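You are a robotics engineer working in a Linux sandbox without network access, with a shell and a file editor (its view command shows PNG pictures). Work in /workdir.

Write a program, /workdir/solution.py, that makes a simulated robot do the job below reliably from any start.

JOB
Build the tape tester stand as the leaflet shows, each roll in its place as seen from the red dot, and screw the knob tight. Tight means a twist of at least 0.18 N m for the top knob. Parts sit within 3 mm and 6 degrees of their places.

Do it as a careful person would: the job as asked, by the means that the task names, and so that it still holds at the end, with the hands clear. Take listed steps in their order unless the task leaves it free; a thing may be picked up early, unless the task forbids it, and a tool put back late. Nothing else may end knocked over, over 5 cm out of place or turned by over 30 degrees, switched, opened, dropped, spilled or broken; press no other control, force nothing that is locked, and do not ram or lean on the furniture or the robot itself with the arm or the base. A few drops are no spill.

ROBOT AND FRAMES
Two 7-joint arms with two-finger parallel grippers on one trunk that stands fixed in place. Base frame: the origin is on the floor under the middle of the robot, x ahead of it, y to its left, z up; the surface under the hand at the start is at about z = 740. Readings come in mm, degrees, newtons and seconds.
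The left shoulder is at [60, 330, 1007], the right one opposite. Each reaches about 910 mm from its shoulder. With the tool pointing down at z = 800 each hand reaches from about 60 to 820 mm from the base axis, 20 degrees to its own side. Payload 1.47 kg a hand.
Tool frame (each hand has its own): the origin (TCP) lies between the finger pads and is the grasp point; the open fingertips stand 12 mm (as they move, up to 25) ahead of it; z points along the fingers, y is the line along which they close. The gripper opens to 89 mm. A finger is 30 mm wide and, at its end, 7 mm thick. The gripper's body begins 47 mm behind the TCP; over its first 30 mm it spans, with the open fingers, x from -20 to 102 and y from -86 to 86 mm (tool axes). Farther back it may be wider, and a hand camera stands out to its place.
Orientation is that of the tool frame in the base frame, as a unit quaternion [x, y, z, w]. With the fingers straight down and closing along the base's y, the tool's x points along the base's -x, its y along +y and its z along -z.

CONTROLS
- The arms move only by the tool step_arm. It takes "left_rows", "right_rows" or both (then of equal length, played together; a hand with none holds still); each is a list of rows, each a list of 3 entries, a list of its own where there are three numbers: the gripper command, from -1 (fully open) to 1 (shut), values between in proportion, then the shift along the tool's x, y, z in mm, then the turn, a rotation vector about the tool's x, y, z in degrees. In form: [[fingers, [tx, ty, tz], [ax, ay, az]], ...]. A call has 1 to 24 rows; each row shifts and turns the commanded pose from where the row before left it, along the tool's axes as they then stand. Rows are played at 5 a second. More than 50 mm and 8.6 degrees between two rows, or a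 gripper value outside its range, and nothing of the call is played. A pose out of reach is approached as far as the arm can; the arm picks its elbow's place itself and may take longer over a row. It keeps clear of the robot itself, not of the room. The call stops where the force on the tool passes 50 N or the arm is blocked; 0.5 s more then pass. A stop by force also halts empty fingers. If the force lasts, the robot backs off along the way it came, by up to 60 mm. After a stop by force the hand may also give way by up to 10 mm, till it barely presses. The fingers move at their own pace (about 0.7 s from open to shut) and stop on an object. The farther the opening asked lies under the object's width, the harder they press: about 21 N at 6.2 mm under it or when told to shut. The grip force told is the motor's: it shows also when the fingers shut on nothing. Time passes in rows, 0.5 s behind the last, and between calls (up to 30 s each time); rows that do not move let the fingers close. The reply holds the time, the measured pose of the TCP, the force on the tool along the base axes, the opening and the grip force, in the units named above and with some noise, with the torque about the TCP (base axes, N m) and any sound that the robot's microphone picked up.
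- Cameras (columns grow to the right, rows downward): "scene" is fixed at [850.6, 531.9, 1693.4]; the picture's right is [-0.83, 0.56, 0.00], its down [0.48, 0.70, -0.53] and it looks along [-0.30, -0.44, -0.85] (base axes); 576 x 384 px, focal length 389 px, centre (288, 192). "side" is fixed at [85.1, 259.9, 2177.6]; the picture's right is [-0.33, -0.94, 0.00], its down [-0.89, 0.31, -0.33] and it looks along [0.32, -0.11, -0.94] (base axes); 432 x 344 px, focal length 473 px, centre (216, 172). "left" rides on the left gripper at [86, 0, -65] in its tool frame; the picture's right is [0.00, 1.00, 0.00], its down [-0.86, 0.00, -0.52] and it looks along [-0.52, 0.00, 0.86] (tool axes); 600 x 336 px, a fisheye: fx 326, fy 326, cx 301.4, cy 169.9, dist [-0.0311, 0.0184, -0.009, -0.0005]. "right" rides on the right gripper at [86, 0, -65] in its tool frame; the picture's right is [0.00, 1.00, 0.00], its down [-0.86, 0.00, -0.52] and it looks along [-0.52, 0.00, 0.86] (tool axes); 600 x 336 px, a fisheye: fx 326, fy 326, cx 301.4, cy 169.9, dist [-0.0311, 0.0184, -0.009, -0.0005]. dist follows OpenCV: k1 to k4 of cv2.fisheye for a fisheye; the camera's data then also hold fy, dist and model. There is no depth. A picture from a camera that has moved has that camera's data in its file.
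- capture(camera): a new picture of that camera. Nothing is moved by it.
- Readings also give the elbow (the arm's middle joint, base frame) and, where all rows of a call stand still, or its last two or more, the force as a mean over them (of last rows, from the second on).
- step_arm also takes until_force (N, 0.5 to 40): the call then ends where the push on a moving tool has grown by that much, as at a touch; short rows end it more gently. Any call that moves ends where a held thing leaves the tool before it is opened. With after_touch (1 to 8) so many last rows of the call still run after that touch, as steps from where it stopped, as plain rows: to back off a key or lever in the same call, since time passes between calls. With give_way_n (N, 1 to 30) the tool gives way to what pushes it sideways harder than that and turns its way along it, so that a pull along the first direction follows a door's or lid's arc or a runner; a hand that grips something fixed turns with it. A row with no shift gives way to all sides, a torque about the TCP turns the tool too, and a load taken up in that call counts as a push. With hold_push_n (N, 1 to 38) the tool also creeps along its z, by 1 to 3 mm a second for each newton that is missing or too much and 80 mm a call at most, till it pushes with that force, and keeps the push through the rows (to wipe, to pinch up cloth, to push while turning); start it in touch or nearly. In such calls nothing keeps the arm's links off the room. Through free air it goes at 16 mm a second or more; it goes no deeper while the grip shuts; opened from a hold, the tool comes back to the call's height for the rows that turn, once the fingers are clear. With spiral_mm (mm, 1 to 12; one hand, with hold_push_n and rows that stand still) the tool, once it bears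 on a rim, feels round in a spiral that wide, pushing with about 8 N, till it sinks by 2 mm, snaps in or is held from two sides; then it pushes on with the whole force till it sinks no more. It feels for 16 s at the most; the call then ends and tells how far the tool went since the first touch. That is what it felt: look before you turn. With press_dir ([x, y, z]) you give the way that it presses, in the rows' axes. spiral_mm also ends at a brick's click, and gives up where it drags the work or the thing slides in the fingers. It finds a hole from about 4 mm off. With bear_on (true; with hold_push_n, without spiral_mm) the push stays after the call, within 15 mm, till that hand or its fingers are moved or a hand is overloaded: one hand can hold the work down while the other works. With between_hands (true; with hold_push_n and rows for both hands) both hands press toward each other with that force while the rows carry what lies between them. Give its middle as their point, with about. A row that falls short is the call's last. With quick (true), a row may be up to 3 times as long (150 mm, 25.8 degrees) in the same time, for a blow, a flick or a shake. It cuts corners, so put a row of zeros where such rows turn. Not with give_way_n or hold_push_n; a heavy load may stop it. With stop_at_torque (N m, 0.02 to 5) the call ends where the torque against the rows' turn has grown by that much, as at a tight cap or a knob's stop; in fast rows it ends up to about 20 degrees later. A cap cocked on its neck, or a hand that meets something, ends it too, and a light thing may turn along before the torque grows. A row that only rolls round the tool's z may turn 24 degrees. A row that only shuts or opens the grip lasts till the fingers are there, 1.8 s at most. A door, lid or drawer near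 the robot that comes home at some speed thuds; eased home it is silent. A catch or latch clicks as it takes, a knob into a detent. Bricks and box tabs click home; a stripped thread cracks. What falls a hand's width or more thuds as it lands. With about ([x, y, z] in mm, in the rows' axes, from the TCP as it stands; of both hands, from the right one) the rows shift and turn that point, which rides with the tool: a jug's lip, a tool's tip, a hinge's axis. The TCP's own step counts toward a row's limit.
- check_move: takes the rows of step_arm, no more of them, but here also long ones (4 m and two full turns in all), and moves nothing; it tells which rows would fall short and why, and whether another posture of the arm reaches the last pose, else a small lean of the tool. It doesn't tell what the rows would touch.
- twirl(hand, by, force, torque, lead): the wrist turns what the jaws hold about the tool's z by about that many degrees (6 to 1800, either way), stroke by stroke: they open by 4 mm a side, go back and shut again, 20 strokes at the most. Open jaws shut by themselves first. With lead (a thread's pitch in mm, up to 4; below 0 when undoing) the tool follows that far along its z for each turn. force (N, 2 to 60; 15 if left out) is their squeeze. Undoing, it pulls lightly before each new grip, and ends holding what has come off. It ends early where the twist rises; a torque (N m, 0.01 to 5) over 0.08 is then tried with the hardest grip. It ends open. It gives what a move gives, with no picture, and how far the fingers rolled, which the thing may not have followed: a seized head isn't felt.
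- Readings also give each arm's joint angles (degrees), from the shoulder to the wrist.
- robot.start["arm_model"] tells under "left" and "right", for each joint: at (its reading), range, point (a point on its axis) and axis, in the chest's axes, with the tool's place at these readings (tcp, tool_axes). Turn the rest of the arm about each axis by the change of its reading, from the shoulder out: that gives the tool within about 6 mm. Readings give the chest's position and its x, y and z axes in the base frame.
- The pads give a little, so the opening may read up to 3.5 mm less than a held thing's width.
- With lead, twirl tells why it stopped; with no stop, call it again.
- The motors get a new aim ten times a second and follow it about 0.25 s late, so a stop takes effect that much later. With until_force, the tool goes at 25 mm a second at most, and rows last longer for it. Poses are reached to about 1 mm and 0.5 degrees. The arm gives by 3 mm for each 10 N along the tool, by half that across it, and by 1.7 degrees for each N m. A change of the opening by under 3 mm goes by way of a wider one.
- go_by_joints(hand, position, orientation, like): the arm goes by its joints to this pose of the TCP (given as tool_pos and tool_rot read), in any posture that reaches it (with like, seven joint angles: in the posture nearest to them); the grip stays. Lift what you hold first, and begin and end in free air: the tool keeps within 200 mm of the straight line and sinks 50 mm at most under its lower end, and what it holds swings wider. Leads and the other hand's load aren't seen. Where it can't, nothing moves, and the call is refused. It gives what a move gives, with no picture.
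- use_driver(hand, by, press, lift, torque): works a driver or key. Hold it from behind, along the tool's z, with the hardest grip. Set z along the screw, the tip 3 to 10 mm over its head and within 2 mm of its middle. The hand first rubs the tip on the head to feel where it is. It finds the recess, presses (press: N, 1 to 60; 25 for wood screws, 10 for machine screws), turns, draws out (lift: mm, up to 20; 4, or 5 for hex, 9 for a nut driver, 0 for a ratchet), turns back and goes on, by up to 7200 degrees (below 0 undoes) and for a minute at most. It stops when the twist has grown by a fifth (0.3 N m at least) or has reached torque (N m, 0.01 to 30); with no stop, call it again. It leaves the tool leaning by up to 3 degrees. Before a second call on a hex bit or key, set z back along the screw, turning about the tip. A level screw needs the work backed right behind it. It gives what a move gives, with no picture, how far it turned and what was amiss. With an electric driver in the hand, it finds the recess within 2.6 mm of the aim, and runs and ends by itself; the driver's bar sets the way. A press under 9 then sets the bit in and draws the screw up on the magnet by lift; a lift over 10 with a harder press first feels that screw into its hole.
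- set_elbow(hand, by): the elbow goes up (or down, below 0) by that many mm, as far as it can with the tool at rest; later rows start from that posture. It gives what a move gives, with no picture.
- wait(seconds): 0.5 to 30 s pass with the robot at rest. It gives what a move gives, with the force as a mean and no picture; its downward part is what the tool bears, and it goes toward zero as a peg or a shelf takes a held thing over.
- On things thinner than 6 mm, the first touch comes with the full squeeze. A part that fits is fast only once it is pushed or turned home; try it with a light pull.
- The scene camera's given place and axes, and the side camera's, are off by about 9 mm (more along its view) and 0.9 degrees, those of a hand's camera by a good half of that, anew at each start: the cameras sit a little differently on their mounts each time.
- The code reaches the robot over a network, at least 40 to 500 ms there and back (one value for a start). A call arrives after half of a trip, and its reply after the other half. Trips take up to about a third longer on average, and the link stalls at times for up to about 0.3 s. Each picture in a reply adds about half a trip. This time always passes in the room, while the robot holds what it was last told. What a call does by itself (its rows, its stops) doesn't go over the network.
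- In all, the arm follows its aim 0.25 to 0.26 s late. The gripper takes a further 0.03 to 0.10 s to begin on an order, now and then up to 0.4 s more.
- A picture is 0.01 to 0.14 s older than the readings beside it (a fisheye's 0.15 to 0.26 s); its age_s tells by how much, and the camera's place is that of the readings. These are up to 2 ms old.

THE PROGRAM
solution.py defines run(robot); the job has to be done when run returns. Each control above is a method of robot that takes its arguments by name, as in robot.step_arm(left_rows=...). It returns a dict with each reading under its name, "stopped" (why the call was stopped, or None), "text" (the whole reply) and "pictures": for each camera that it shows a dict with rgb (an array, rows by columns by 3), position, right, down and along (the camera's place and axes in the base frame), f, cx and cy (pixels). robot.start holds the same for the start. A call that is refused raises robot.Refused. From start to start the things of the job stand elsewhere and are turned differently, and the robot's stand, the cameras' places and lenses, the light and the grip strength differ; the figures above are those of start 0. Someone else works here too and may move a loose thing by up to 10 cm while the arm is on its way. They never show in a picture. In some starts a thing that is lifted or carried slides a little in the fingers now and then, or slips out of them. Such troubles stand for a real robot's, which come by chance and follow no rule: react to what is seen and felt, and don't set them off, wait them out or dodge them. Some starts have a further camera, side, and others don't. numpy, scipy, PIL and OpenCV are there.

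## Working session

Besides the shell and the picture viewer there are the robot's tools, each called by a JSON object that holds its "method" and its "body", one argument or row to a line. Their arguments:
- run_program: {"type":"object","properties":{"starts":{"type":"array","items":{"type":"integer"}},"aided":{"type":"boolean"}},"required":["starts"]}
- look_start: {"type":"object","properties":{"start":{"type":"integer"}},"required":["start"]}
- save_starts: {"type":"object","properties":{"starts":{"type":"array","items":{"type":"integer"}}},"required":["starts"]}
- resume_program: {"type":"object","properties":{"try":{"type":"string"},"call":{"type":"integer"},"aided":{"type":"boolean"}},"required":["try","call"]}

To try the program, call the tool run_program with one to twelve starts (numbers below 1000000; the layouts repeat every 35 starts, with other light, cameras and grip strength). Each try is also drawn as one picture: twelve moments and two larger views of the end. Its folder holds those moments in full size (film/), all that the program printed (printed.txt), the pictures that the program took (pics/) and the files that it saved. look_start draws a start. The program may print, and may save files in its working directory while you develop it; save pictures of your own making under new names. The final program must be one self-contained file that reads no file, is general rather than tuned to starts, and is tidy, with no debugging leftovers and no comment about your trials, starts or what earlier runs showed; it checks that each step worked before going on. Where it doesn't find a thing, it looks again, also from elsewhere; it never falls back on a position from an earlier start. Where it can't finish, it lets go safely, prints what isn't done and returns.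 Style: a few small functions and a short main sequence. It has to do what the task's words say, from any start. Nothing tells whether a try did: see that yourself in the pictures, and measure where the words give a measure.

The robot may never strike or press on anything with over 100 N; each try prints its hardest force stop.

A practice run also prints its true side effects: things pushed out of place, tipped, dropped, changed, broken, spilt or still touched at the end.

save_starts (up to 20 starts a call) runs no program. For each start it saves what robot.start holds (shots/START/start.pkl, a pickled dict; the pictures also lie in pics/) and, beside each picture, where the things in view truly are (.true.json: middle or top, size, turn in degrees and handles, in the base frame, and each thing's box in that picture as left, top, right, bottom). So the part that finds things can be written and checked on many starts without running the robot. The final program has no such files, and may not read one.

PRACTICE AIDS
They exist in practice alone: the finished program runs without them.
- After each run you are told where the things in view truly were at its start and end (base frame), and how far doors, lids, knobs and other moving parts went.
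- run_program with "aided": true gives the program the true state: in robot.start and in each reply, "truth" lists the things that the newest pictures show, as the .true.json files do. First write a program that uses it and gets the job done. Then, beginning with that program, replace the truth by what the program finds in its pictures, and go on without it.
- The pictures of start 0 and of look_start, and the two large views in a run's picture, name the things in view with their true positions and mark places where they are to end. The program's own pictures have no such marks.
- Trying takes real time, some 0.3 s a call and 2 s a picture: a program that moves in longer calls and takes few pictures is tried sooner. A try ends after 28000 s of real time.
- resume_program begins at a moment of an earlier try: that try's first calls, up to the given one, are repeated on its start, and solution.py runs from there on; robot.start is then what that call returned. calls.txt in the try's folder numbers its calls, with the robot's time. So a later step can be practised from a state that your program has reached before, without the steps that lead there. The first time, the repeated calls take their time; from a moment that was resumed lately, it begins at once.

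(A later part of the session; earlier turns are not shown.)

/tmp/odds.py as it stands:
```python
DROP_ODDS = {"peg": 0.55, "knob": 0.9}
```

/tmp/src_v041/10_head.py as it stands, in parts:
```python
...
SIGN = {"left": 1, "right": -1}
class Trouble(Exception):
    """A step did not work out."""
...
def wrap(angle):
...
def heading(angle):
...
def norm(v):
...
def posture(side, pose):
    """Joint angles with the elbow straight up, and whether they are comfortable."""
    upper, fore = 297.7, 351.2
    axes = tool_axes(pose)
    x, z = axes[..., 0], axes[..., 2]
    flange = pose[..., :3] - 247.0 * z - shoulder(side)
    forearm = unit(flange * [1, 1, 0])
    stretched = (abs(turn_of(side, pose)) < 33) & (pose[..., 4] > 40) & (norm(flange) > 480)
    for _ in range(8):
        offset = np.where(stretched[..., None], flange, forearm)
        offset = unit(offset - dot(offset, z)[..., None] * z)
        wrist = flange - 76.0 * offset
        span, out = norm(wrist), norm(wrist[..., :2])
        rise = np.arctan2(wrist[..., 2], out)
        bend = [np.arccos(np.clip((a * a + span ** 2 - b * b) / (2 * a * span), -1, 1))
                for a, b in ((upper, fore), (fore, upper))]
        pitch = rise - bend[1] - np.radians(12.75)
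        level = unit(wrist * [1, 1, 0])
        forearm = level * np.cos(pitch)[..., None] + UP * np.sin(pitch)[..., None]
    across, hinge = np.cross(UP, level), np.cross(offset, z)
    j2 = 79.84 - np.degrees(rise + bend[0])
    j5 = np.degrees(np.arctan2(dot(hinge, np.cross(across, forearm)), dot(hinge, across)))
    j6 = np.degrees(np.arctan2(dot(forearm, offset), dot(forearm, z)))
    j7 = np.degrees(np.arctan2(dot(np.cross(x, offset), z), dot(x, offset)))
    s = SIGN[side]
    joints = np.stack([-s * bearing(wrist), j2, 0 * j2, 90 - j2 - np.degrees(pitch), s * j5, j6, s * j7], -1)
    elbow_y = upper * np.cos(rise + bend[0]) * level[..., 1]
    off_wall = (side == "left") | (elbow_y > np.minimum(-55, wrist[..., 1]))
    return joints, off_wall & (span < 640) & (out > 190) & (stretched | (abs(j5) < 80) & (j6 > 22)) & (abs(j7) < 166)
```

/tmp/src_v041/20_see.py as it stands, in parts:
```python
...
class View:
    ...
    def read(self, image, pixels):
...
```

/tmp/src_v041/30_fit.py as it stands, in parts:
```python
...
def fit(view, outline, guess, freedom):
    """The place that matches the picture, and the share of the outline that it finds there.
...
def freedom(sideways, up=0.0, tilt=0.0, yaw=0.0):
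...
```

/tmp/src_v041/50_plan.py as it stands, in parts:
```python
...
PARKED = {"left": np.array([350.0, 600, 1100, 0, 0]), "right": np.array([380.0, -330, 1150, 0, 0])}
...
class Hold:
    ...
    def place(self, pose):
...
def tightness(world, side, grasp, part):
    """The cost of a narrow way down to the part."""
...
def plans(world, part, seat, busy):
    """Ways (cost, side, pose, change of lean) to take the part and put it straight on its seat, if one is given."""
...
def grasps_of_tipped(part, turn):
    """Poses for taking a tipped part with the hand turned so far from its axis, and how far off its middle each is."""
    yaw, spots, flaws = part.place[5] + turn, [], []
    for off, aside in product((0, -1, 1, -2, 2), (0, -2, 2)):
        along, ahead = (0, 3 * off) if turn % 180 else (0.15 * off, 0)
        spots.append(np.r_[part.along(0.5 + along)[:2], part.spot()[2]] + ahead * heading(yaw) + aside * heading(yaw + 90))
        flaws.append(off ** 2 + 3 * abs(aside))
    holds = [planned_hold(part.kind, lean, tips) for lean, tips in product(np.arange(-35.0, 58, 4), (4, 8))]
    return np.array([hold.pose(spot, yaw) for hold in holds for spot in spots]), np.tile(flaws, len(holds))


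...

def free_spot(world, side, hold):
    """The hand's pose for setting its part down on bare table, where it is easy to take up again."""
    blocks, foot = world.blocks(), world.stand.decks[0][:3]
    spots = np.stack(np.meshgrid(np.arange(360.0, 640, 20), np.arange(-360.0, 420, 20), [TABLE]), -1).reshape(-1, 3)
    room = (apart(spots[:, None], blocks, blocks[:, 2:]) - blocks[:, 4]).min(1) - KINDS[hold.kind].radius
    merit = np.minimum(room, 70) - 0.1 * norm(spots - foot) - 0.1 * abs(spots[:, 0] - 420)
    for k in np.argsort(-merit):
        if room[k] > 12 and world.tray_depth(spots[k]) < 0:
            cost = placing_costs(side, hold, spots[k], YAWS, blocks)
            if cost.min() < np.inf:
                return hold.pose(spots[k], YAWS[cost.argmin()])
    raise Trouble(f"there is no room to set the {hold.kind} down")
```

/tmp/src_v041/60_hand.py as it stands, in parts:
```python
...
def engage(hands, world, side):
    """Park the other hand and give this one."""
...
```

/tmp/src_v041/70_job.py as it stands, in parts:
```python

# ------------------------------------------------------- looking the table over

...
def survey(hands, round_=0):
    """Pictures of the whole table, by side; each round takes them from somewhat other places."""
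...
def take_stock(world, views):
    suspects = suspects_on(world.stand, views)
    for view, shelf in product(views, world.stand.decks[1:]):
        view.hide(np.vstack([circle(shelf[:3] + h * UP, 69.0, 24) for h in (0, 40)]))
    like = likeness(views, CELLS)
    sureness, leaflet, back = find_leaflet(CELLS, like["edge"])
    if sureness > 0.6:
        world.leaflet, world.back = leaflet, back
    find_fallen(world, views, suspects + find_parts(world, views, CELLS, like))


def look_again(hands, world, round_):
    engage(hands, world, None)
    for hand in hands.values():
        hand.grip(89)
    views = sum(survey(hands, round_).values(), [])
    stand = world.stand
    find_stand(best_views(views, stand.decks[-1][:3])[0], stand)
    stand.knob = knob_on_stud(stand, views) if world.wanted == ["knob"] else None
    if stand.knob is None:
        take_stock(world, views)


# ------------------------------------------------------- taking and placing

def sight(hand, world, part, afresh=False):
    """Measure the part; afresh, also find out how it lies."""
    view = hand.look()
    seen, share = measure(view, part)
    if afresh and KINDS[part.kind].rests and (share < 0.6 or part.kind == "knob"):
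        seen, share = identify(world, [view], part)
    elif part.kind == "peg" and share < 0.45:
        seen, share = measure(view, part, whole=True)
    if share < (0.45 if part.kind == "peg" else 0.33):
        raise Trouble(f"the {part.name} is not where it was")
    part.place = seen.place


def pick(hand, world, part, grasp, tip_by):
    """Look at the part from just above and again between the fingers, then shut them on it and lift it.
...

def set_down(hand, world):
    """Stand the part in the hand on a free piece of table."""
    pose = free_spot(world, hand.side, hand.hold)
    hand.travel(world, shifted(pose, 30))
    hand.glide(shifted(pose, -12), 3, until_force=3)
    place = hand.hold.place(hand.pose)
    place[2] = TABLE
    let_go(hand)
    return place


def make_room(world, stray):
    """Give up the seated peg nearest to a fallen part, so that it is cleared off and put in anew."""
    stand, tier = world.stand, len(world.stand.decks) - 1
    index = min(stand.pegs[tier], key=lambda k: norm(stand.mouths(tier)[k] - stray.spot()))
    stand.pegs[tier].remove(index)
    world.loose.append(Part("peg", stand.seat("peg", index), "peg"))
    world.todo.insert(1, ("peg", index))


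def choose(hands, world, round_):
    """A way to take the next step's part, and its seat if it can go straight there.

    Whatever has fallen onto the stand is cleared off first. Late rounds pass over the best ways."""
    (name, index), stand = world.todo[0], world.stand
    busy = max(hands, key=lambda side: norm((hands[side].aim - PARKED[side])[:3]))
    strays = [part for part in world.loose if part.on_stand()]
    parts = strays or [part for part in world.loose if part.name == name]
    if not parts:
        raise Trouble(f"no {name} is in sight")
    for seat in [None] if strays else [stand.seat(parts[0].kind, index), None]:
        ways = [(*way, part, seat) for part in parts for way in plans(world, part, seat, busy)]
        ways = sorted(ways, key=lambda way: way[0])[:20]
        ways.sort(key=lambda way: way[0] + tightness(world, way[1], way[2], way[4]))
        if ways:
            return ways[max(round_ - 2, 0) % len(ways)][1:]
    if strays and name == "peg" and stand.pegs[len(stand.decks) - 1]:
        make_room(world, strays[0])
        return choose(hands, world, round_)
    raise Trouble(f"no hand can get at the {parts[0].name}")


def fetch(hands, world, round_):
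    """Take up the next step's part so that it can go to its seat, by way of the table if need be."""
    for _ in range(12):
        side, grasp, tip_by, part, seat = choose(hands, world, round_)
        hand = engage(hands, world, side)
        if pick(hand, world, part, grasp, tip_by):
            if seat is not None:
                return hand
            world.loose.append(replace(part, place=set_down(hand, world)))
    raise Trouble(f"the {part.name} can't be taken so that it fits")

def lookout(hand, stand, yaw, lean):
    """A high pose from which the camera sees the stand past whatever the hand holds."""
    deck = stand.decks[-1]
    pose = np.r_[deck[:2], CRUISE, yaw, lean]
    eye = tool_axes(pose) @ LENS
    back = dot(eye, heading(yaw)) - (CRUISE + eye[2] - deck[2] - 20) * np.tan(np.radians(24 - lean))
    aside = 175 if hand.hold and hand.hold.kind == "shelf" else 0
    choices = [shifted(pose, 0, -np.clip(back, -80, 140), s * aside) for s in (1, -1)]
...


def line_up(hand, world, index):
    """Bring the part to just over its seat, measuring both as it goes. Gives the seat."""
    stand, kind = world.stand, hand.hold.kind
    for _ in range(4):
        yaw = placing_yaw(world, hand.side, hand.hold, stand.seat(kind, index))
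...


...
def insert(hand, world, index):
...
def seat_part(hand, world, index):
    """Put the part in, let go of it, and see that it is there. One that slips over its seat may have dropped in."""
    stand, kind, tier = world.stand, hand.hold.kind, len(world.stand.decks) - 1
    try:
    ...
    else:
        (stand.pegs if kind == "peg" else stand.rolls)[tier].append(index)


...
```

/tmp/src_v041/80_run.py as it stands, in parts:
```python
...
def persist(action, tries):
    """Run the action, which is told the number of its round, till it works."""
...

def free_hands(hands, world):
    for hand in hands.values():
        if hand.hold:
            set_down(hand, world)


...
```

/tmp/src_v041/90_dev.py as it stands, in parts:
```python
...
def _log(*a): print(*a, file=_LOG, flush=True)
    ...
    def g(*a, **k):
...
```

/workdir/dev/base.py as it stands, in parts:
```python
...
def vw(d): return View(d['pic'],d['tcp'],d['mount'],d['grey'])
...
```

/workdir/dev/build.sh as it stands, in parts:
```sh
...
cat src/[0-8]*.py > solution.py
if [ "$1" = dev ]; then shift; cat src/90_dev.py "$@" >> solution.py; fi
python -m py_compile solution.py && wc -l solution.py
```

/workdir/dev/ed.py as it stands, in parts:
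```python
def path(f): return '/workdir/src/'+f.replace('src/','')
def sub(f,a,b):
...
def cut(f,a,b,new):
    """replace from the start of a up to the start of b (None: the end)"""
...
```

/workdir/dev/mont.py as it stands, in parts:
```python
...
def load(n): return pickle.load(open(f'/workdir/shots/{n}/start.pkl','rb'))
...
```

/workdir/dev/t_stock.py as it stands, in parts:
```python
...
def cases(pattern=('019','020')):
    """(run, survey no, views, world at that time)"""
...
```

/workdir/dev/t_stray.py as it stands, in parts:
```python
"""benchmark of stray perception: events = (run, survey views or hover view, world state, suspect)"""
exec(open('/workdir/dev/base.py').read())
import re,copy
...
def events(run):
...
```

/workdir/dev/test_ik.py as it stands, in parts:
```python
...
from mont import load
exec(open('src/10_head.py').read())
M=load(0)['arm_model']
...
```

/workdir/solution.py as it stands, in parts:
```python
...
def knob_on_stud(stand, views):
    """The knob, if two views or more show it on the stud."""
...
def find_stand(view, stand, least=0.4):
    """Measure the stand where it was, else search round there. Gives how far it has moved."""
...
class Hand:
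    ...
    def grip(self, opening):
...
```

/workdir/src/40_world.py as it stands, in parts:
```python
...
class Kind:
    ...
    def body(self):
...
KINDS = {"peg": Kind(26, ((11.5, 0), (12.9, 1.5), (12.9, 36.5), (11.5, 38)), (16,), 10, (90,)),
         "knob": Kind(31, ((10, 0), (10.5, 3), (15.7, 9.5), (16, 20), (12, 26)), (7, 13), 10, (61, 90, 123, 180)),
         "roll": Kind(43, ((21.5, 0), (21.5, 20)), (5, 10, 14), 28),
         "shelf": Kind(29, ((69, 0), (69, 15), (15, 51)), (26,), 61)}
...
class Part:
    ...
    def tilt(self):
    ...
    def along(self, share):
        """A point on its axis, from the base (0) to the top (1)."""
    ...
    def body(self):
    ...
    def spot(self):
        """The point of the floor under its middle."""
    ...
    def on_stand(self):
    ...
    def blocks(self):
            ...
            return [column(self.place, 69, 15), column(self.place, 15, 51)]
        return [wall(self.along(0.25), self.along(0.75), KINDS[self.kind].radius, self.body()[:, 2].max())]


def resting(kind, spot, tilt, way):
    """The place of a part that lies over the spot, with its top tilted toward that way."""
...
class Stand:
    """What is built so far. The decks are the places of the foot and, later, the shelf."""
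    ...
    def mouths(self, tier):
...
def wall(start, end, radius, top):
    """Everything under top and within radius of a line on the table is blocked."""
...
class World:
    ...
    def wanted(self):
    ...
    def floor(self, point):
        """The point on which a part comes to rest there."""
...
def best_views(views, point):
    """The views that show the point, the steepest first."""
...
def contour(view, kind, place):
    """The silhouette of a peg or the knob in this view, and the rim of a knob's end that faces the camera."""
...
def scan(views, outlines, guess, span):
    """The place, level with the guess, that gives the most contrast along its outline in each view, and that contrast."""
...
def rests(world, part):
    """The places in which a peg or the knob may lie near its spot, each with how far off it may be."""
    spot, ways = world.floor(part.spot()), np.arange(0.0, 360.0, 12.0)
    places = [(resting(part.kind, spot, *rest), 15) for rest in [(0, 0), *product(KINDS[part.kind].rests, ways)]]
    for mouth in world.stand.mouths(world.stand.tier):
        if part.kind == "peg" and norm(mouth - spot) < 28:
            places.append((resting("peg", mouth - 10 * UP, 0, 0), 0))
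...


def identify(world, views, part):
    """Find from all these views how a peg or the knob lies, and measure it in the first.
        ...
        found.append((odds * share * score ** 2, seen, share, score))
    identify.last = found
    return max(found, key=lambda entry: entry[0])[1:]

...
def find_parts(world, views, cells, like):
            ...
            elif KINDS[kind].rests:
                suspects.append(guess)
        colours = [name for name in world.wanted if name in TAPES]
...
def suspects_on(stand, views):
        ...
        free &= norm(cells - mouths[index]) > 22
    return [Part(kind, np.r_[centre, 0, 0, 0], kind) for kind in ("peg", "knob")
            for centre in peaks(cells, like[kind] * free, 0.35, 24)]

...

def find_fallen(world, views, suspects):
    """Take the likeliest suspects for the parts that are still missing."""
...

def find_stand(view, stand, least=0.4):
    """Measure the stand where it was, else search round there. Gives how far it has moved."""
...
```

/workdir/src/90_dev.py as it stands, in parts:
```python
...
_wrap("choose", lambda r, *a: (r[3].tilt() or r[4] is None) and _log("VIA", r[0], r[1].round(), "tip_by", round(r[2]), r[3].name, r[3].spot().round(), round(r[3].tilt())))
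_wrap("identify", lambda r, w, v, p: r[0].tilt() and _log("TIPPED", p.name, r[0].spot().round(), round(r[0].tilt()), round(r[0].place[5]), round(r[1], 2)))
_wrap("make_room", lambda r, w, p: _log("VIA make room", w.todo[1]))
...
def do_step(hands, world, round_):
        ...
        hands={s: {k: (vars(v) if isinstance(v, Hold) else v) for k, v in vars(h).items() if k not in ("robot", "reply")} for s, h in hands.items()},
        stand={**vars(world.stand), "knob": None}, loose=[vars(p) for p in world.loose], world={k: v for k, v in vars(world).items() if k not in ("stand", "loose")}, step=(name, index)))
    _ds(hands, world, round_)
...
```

```bash
cd /workdir && python - <<'E'
import sys; sys.path.insert(0,'/workdir/dev')
from ed import *
sub('40_world.py',"    identify.last = found\n","")
sub('10_head.py','''    return joints, off_wall & (span < 640) & (out > 190) & (stretched | (abs(j5) < 80) & (j6 > 22)) & (abs(j7) < 166)''',
'''    off_other_arm = norm(flange[..., :2] + 2 * s * np.array([0, 330])) > 215
    in_range = (span < 640) & (out > 190) & (stretched | (abs(j5) < 80) & (j6 > 22)) & (abs(j7) < 166)
    return joints, off_wall & off_other_arm & in_range''')
sub('50_plan.py','''        spots.append(np.r_[part.along(0.5 + along)[:2], part.spot()[2]] + ahead * heading(yaw) + aside * heading(yaw + 90))
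''','''        x, y, z = part.along(0.5 + along) + ahead * heading(yaw) + aside * heading(yaw + 90)
        spots.append(np.array([x, y, max(z - KINDS[part.kind].radius, part.spot()[2])]))
''')
sub('50_plan.py','''def free_spot(world, side, hold):
    """The hand's pose for setting its part down on bare table, where it is easy to take up again."""''','''def free_spot(world, side, hold, chance):
    """The hand's pose for setting its part down on bare table, where it is easy to take up again.

    With some chance in it, a second try goes elsewhere."""''')
sub('50_plan.py','''    for k in np.argsort(-merit):''','''    for k in np.argsort(chance * np.random.default_rng().random(len(spots)) - merit):''')
sub('70_job.py','''def set_down(hand, world):''','''def set_down(hand, world, chance=0.0):''')
sub('70_job.py','''free_spot(world, hand.side, hand.hold)''','''free_spot(world, hand.side, hand.hold, chance)''')
sub('70_job.py','''        seen, share = identify(world, [view], part)''','''        seen, share, _ = identify(world, [view, *part.views], part)''')
sub('70_job.py','''    if share < (0.45 if part.kind == "peg" else 0.33):''','''    if share < 0.33:''')
cut('70_job.py','def make_room','def lookout','''def make_room(world, stray):
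    """Give up the seated peg nearest to a fallen part, so that it is cleared off and put in anew."""
    stand = world.stand
    index = min(stand.pegs[stand.tier], key=lambda k: norm(stand.seat("peg", k)[:3] - stray.spot()))
    stand.pegs[stand.tier].remove(index)
    world.loose.append(Part("peg", stand.seat("peg", index), "peg"))
    world.todo.insert(1, ("peg", index))


def choose(hands, world, round_):
    """A way to take the next step's part, and its seat if it can go straight there.

    What has fallen onto the stand, or is in the way, is cleared off first. Late rounds pass over the best ways."""
    (name, index), stand = world.todo[0], world.stand
    busy = max(hands, key=lambda side: norm((hands[side].aim - PARKED[side])[:3]))
    strays = [part for part in world.loose if part.on_stand()]
    parts = strays or [part for part in world.loose if part.name == name]
    if not parts:
        raise Trouble(f"no {name} is in sight")
    neighbours = [part for part in world.loose if part not in parts and norm(part.spot() - parts[0].spot()) < 70]
    straight = [] if strays else [(parts, stand.seat(parts[0].kind, index))]
    for group, seat in straight + [(parts, None), (neighbours, None)]:
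        ways = [(*way, part, seat) for part in group for way in plans(world, part, seat, busy)]
        ways = sorted(ways, key=lambda way: way[0])[:20]
        ways.sort(key=lambda way: way[0] + tightness(world, way[1], way[2], way[4]))
        if ways:
            return ways[max(round_ - 2, 0) % len(ways)][1:]
    if strays and name == "peg" and stand.pegs[stand.tier]:
        make_room(world, strays[0])
        return choose(hands, world, round_)
    raise Trouble(f"no hand can get at the {parts[0].name}")


def fetch(hands, world, round_):
    """Take up the next step's part so that it can go to its seat, by way of the table if need be."""
    for _ in range(12):
        side, grasp, tip_by, part, seat = choose(hands, world, round_)
        hand = engage(hands, world, side)
        if pick(hand, world, part, grasp, tip_by):
            if seat is not None:
                return hand
            world.loose.append(Part(part.kind, set_down(hand, world), part.name))
    raise Trouble(f"the {part.name} can't be taken so that it fits")


''')
sub('70_job.py','''    stand, kind, tier = world.stand, hand.hold.kind, len(world.stand.decks) - 1''','''    stand, kind = world.stand, hand.hold.kind''')
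sub('70_job.py','''stand.rolls)[tier].append(index)''','''stand.rolls)[stand.tier].append(index)''')
sub('80_run.py','''def free_hands(hands, world):
    for hand in hands.values():
        if hand.hold:
            set_down(hand, world)
''','''def free_hands(hands, world, round_):
    for hand in hands.values():
        if hand.hold:
            set_down(hand, world, 20.0 * (round_ > 1))
''')
sub('80_run.py','''        free_hands(hands, world)
        look_again''','''        free_hands(hands, world, round_)
        look_again''')
sub('80_run.py','''            free_hands(hands, world)
            engage''','''            persist(partial(free_hands, hands, world), 5)
            engage''')
sub('90_dev.py',"loose=[vars(p) for p in world.loose]",'loose=[{**vars(p), "views": ()} for p in world.loose]')
sub('90_dev.py','''r[0].tilt() and _log("TIPPED", p.name, r[0].spot().round(), round(r[0].tilt()), round(r[0].place[5]), round(r[1], 2))''','''(r[0].tilt() or r[0].on_stand()) and _log("TIPPED", p.name, r[0].spot().round(), round(r[0].tilt()), round(r[0].place[5]), round(r[1], 2), round(r[2], 2), len(v))''')
E
cat > /tmp/p1.py <<'E'
exec(open('/workdir/dev/t_stray.py').read())
H={s:type('H',(),dict(aim=PARKED[s]))() for s in SIGN}
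for s,ks in ((4,(8,9)),(8,(0,1,2)),(0,(1,10)),(1,(4,)),(2,(1,)),(3,(0,9,19)),(5,(4,)),(7,(0,)),(9,(4,))):
    E=events(f'041_start{s}')
    for k in ks:
        w,S,near=E[k]; t=time.time(); take_stock(w,[vw(d) for d in S]); print(s,k,w.todo[:2],[(p.spot().round().tolist(),round(p.tilt()),round(p.place[5])) for p in w.loose if p.tilt() or p.on_stand()],w.stand.pegs,round(time.time()-t,1))
        for _ in range(3):
            t=time.time()
            try: side,g,tip,part,seat=choose(H,w,0)
            except Trouble as e: print('    ',e); break
            print('    ',side,g.round(),round(tip),part.name,part.spot().round(),round(part.tilt()),seat is not None,round(time.time()-t,1)); w.loose.remove(part)
            if part.tilt() or seat is not None: break
E
python /tmp/p1.py
```

```text
4 8 [('peg', 1), ('peg', 2)] [] ([0, 1, 2, 3], [0]) 7.8
     right [ 499. -166.  785.   70.   35.] 0 peg [ 501. -161.  740.] 0 True 0.4
4 9 [('peg', 1), ('peg', 2)] [([506.0, -155.0, 738.0], 88, 45)] ([0, 1, 2, 3], [0]) 6.8
     left [ 482. -187.  773.  210.   35.] 0 pink [ 478. -189.  740.] 0 False 1.4
     left [ 507. -156.  774.  315.  -11.] 0 peg [ 506. -155.  738.] 88 False 1.3
8 0 [('peg', 1), ('peg', 2)] [] ([0], []) 7.2
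     left [803. 320. 785. 330.  35.] 0 peg [807. 318. 740.] 0 True 1.5
8 1 [('peg', 1), ('peg', 2)] [([408.0, 165.0, 754.0], 0, 0)] ([0], []) 7.7
     no hand can get at the peg
8 2 [('peg', 1), ('peg', 0)] [([408.0, 164.0, 754.0], 0, 0), ([433.0, 166.0, 759.0], 86, 85)] ([], []) 8.7
     no hand can get at the peg
0 1 [('peg', 1), ('peg', 2)] [([615.0, -159.0, 744.0], 91, 13), ([549.0, 16.0, 838.0], 46, 135)] ([0, 1, 2, 3], [0]) 8.7
     left [545.  20. 887. 315.  13.] -46 peg [549.  16. 838.] 46 False 1.4
0 10 [('peg', 3), ('orange', 0)] [([494.0, 83.0, 838.0], 46, 73)] ([0, 1, 2, 3], [0, 1, 2]) 7.2
     left [499. 101. 885. 253.  57.] -46 peg [494.  83. 838.] 46 False 1.3
1 4 [('peg', 1), ('peg', 2)] [([529.0, 142.0, 840.0], 45, 83)] ([0, 1, 2, 3], [0]) 7.4
     right [529. 145. 887.  83.   9.] 45 peg [529. 142. 840.] 45 False 2.1
2 1 [('peg', 0), ('peg', 1)] [([580.0, 21.0, 839.0], 49, 267)] ([0, 1, 2, 3], []) 8.4
     right [579.   5. 886. 447.  49.] -49 peg [580.  21. 839.] 49 False 2.2
3 0 [('peg', 0), ('peg', 1)] [([521.0, 76.0, 754.0], 45, 96)] ([], []) 8.4
     right [521.  74. 799.  96.  17.] 36 peg [521.  76. 754.] 45 False 1.4
3 9 [('peg', 2), ('peg', 3)] [([587.0, 143.0, 756.0], 45, 183)] ([0, 1], []) 7.8
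     left [595. 144. 798. 363. -31.] 0 peg [587. 143. 756.] 45 False 1.4
3 19 [('peg', 0), ('peg', 1)] [([435.0, 330.0, 740.0], 90, 58), ([526.0, 86.0, 839.0], 45, 61)] ([0, 1, 2, 3], []) 7.8
     left [526.  86. 881. 241.   1.] -36 peg [526.  86. 839.] 45 False 2.2
5 4 [('peg', 1), ('peg', 2)] [([495.0, 304.0, 740.0], 91, 40)] ([0, 1, 2, 3], [0]) 7.5
     left [499. 467. 784. 330.  12.] 0 peg [500. 466. 740.] 0 True 0.4
7 0 [('peg', 0), ('peg', 1)] [([533.0, -71.0, 838.0], 45, 39)] ([0, 1, 2, 3], []) 6.9
     left [535. -70. 883. 219.  17.] -45 peg [533. -71. 838.] 45 False 1.4
9 4 [('peg', 0), ('peg', 1)] [([385.0, 129.0, 838.0], 45, 282)] ([0, 1, 2, 3], []) 7.7
     right [384. 133. 876. 462.   1.] -36 peg [385. 129. 838.] 45 False 1.4
```

```bash
cd /workdir && cat > /tmp/c5.py <<'E'
exec(open('/workdir/dev/base.py').read())
from multiprocessing import Pool
C=[c for c in pickle.load(open('/tmp/cases.pkl','rb')) if c['truth'] is not None and 40<norm(c['truth'][3:5])<50]
def job(c):
    w=World(Stand(c['w']['decks']),[],trays=c['w']['trays']); vs=[vw(d) for d in c['ds']]; part=Part('peg',np.r_[c['spot'],0,0,0],'peg')
    pl,sc=max((scan(vs,[contour(v,'peg',pl) for v in vs],pl,sp) for pl,sp in rests(w,part) if sp==0),key=lambda t:t[1]); p=Part('peg',pl,'peg'); out=[(abs(wrap(pl[5]-c['truth'][5])),0)]
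    for side,up,turn in ((3,1,7),(1,1,7),(1,0.5,4),(0.5,0.5,4)):
        free=np.vstack([freedom(side,up),resting('peg',p.spot(),45,pl[5]+turn)-pl]); q,sh=fit(vs[0],contour(vs[0],'peg',pl),pl,free); out.append((abs(wrap(q[5]-c['truth'][5])),sh))
    return out
with Pool(2) as P: R=np.array(P.map(job,C,chunksize=4))
for g in('stand3','stand1'):
    m=np.array([c['group']==g for c in C]); print(g,m.sum()); print(np.percentile(R[m,:,0],[50,75,90],axis=0)); print(np.percentile(R[m,:,1],[0,10,50],axis=0))
E
python /tmp/c5.py; cat > /tmp/p2.py <<'E'
exec(open('/workdir/dev/t_stray.py').read())
w,S,near=events('041_start5')[4]; vs=[vw(d) for d in S]
_i=identify
def identify(w,v,p):
    r=_i(w,v,p); print('id',p.kind,p.spot().round(),'->',r[0].spot().round(),round(r[0].tilt()),r[1:]); return r
take_stock(w,vs); print(w.todo); print([(p.name,p.spot().round(),round(p.tilt())) for p in w.loose])
E
python /tmp/p2.py; grep STOCK runs/041_start5/log.txt | sed -n 5,7p | cut -c1-400
```

```text
stand3 53
[[ 5.    3.97  3.3   3.46  3.85]
 [ 7.    7.01  6.87  6.63  6.93]
 [13.8  13.58 13.69 14.85 14.9 ]]
[[0.   0.32 0.36 0.36 0.41]
 [0.   0.65 0.66 0.66 0.63]
 [0.   0.8  0.8  0.8  0.79]]
stand1 29
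[[ 5.    2.64  2.75  2.57  2.6 ]
 [ 6.    3.45  3.45  3.76  3.55]
 [11.4   6.23  6.6   6.93 10.75]]
[[0.   0.36 0.38 0.32 0.36]
 [0.   0.51 0.52 0.51 0.56]
 [0.   0.73 0.75 0.73 0.73]]
id peg [476. 124. 845.] -> [474. 120. 836.] 45 (np.float64(0.875), np.float64(0.1150213361939504))
id peg [496. 300. 740.] -> [495. 304. 740.] 91 (np.float64(1.0), np.float64(0.3416947532551629))
[('peg', 1), ('peg', 2), ('peg', 3), ('orange', 0), ('teal', 1), ('purple', 2), ('pink', 3), ('knob', 0)]
[('teal', array([ 632., -194.,  744.]), 0), ('purple', array([ 356., -148.,  740.]), 0), ('orange', array([723., -52., 744.]), 0), ('pink', array([561., -57., 744.]), 0), ('peg', array([500., 466., 740.]), 0), ('knob', array([740.,  53., 740.]), 0), ('peg', array([495., 304., 740.]), 91)]
STOCK [797.  30. 740.] -2.0 [('shelf', 659, 145, 740), ('yellow', 433, -303, 740), ('teal', 632, -193, 744), ('blue', 712, -226, 744), ('purple', 356, -148, 740), ('red', 723, -151, 744), ('green', 357, -18, 740), ('orange', 724, -52, 744), ('pink', 562, -57, 744), ('peg', 716, 368, 744), ('peg', 500, 466, 740), ('peg', 446, 366, 740), ('peg', 362, 176, 740), ('knob', 741, 53, 740), ('peg', 480, 2
STOCK [797.  30. 740.] -2.0 [('teal', 632, -194, 744), ('purple', 356, -148, 740), ('orange', 723, -52, 744), ('pink', 561, -57, 744), ('peg', 500, 466, 740), ('knob', 740, 53, 740), ('peg', 480, 292, 754, 91, 40), ('peg', 482, 112, 858, 54, 109)]
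STOCK [797.  33. 740.] -2.0 [('teal', 632, -194, 744), ('purple', 356, -148, 740), ('pink', 564, -58, 744), ('orange', 725, -53, 744), ('peg', 500, 466, 740), ('peg', 502, 303, 740), ('knob', 740, 54, 740), ('peg', 464, 129, 858, 50, 339)]
```

```bash
cd /workdir && python - <<'E'
import sys; sys.path.insert(0,'/workdir/dev')
from ed import *
sub('40_world.py','''    for mouth in world.stand.mouths(world.stand.tier):
        if part.kind''','''    for mouth in np.delete(stand.mouths(stand.tier), stand.pegs[stand.tier], 0):
        if part.kind''')
sub('40_world.py','''    spot, ways = world.floor(part.spot()), np.arange(0.0, 360.0, 12.0)''','''    stand, spot, ways = world.stand, world.floor(part.spot()), np.arange(0.0, 360.0, 12.0)''')
sub('40_world.py','''    return [Part(kind, np.r_[centre, 0, 0, 0], kind) for kind in ("peg", "knob")
''','''    return [Part(kind, np.r_[centre, 0, 0, 0], kind, best_views(views, centre)[:3]) for kind in ("peg", "knob")
''')
sub('40_world.py','''                suspects.append(guess)''','''                suspects.append(replace(guess, views=best_views(views, centre)[:3]))''')
cut('40_world.py','def find_fallen','def find_stand','''def find_fallen(world, suspects):
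    """Take the likeliest suspects for the parts that are still missing."""
    def missing(part):
        return [other.name for other in world.loose].count(part.name) < world.wanted.count(part.name)

    seated = [world.stand.seat("peg", index)[:3] for index in world.stand.pegs[world.stand.tier]]
    found = [identify(world, part.views, part) for part in suspects if missing(part)]
    for part, _, score in sorted(found, key=lambda entry: -entry[2]):
        taken = seated + [other.spot() for other in world.loose]
        if score > 0.13 and missing(part) and all(norm(part.spot() - spot) > 20 for spot in taken):
            world.loose.append(part)


''')
sub('70_job.py','find_fallen(world, views, suspects +','find_fallen(world, suspects +')
sub('40_world.py','''        return [wall(self.along(0.25), self.along(0.75), KINDS[self.kind].radius, self.body()[:, 2].max())]''','''        radius = KINDS[self.kind].radius - 3 * bool(self.tilt())
        return [wall(self.along(0.25), self.along(0.75), radius, self.body()[:, 2].max())]''')
E
sed -i 's/for s,ks in .*/for s,ks in ((8,(1,2,3,4,5)),(5,(4,5,6)),(9,(4,5,6)),(0,(1,2,3))):/' /tmp/p1.py; python /tmp/p1.py
```

```text
8 1 [('peg', 1), ('peg', 2)] [([433.0, 169.0, 763.0], 90, 86)] ([0], []) 8.4
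     right [396. 164. 798.   0.  50.] 0 peg [408. 164. 754.] 0 False 1.2
     left [434. 184. 797. 266.  57.] -90 peg [433. 169. 763.] 90 False 1.2
8 2 [('peg', 1), ('peg', 0)] [([408.0, 164.0, 754.0], 0, 0), ([433.0, 166.0, 759.0], 86, 85)] ([], []) 8.0
     right [396. 164. 798.   0.  50.] 0 peg [408. 164. 754.] 0 False 0.7
     left [434. 186. 795. 265.  57.] -86 peg [433. 166. 759.] 86 False 1.3
8 3 [('peg', 1), ('peg', 0)] [([408.0, 164.0, 754.0], 0, 0)] ([], []) 8.3
     left [408. 167. 799. 270.  25.] 0 peg [408. 164. 754.] 0 False 0.5
     left [606. 418. 784.  10.  12.] 0 peg [608. 418. 740.] 0 True 1.2
8 4 [('peg', 1), ('peg', 0)] [([408.0, 164.0, 754.0], 0, 0)] ([], []) 8.6
     left [408. 167. 799. 270.  25.] 0 peg [408. 164. 754.] 0 False 0.7
     left [607. 418. 784.  10.  12.] 0 peg [608. 419. 740.] 0 True 1.5
8 5 [('peg', 1), ('peg', 0)] [([408.0, 165.0, 754.0], 0, 0), ([425.0, 174.0, 763.0], 92, 17)] ([], []) 8.5
     left [450. 181. 797. 197.  57.] -90 peg [425. 174. 763.] 92 False 1.7
5 4 [('peg', 1), ('peg', 2)] [([495.0, 304.0, 740.0], 91, 40), ([474.0, 120.0, 836.0], 45, 347)] ([0, 1, 2, 3], [0]) 8.3
     right [479. 119. 884. 527.  13.] -45 peg [474. 120. 836.] 45 False 1.2
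5 5 [('peg', 1), ('peg', 2)] [([474.0, 122.0, 837.0], 45, 345)] ([0, 1, 2, 3], [0]) 7.1
     right [477. 121. 882. 525.  29.] -45 peg [474. 122. 837.] 45 False 1.2
5 6 [('peg', 1), ('peg', 2)] [([474.0, 123.0, 839.0], 49, 340)] ([0, 1, 2, 3], [0]) 7.1
     right [477. 122. 884. 520.  29.] -49 peg [474. 123. 839.] 49 False 1.6
9 4 [('peg', 0), ('peg', 1)] [([385.0, 129.0, 838.0], 45, 282)] ([0, 1, 2, 3], []) 10.2
     right [384. 133. 876. 462.   1.] -36 peg [385. 129. 838.] 45 False 1.4
9 5 [('peg', 0), ('peg', 1)] [([385.0, 129.0, 839.0], 46, 282)] ([0, 1, 2, 3], []) 7.8
     left [384. 133. 877. 282.   1.] 36 peg [385. 129. 839.] 46 False 1.4
9 6 [('peg', 0), ('peg', 1)] [([382.0, 124.0, 839.0], 45, 261)] ([0, 1, 2, 3], []) 8.3
     right [372. 125. 884. 351.  45.] 0 peg [382. 124. 839.] 45 False 1.3
0 1 [('peg', 1), ('peg', 2)] [([615.0, -159.0, 744.0], 91, 13), ([549.0, 16.0, 838.0], 46, 135)] ([0, 1, 2, 3], [0]) 7.8
     left [545.  20. 887. 315.  13.] -46 peg [549.  16. 838.] 46 False 1.4
0 2 [('peg', 1), ('peg', 2)] [([615.0, -159.0, 743.0], 89, 13), ([547.0, 15.0, 838.0], 52, 151)] ([0, 1, 2, 3], [0]) 8.1
     left [547.  16. 881. 331.   9.] -41 peg [547.  15. 838.] 52 False 1.3
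0 3 [('peg', 1), ('peg', 2)] [([615.0, -159.0, 744.0], 91, 12), ([554.0, 20.0, 838.0], 45, 108)] ([0, 1, 2, 3], [0]) 8.1
     left [555.  17. 878. 288.  13.] -36 peg [554.  20. 838.] 45 False 1.9
```

```bash
cd /workdir && python - <<'E'
import sys; sys.path.insert(0,'/workdir/dev')
from ed import *
cut('70_job.py','def look_again','# ----------------------------------------','''def look_again(hands, world, round_):
    """Find the stand and the parts anew; while one is missing, also from elsewhere."""
    stand = world.stand
    engage(hands, world, None)
    for hand in hands.values():
        hand.grip(89)
    for further in range(3):
        views = sum(survey(hands, round_ + further).values(), [])
        find_stand(best_views(views, stand.decks[-1][:3])[0], stand)
        stand.knob = knob_on_stud(stand, views) if world.wanted == ["knob"] else None
        if stand.knob is None:
            take_stock(world, views)
        if stand.knob or len(world.loose) == len(world.todo):
            return


''')
E
dev/build.sh dev /tmp/odds.py dev/x_drop.py && python dev/check.py solution.py
```

```text
1598 solution.py
Traceback (most recent call last):
  File "/workdir/dev/check.py", line 4, in <module>
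    v=[float(x) for x in l.replace(',',' ').split()]; f=np.array(v[1:3]); yaw=v[3]; r=np.reshape(v[7:],(-1,2))
       ~~~~~^^^
ValueError: could not convert string to float: '"""Build'
```

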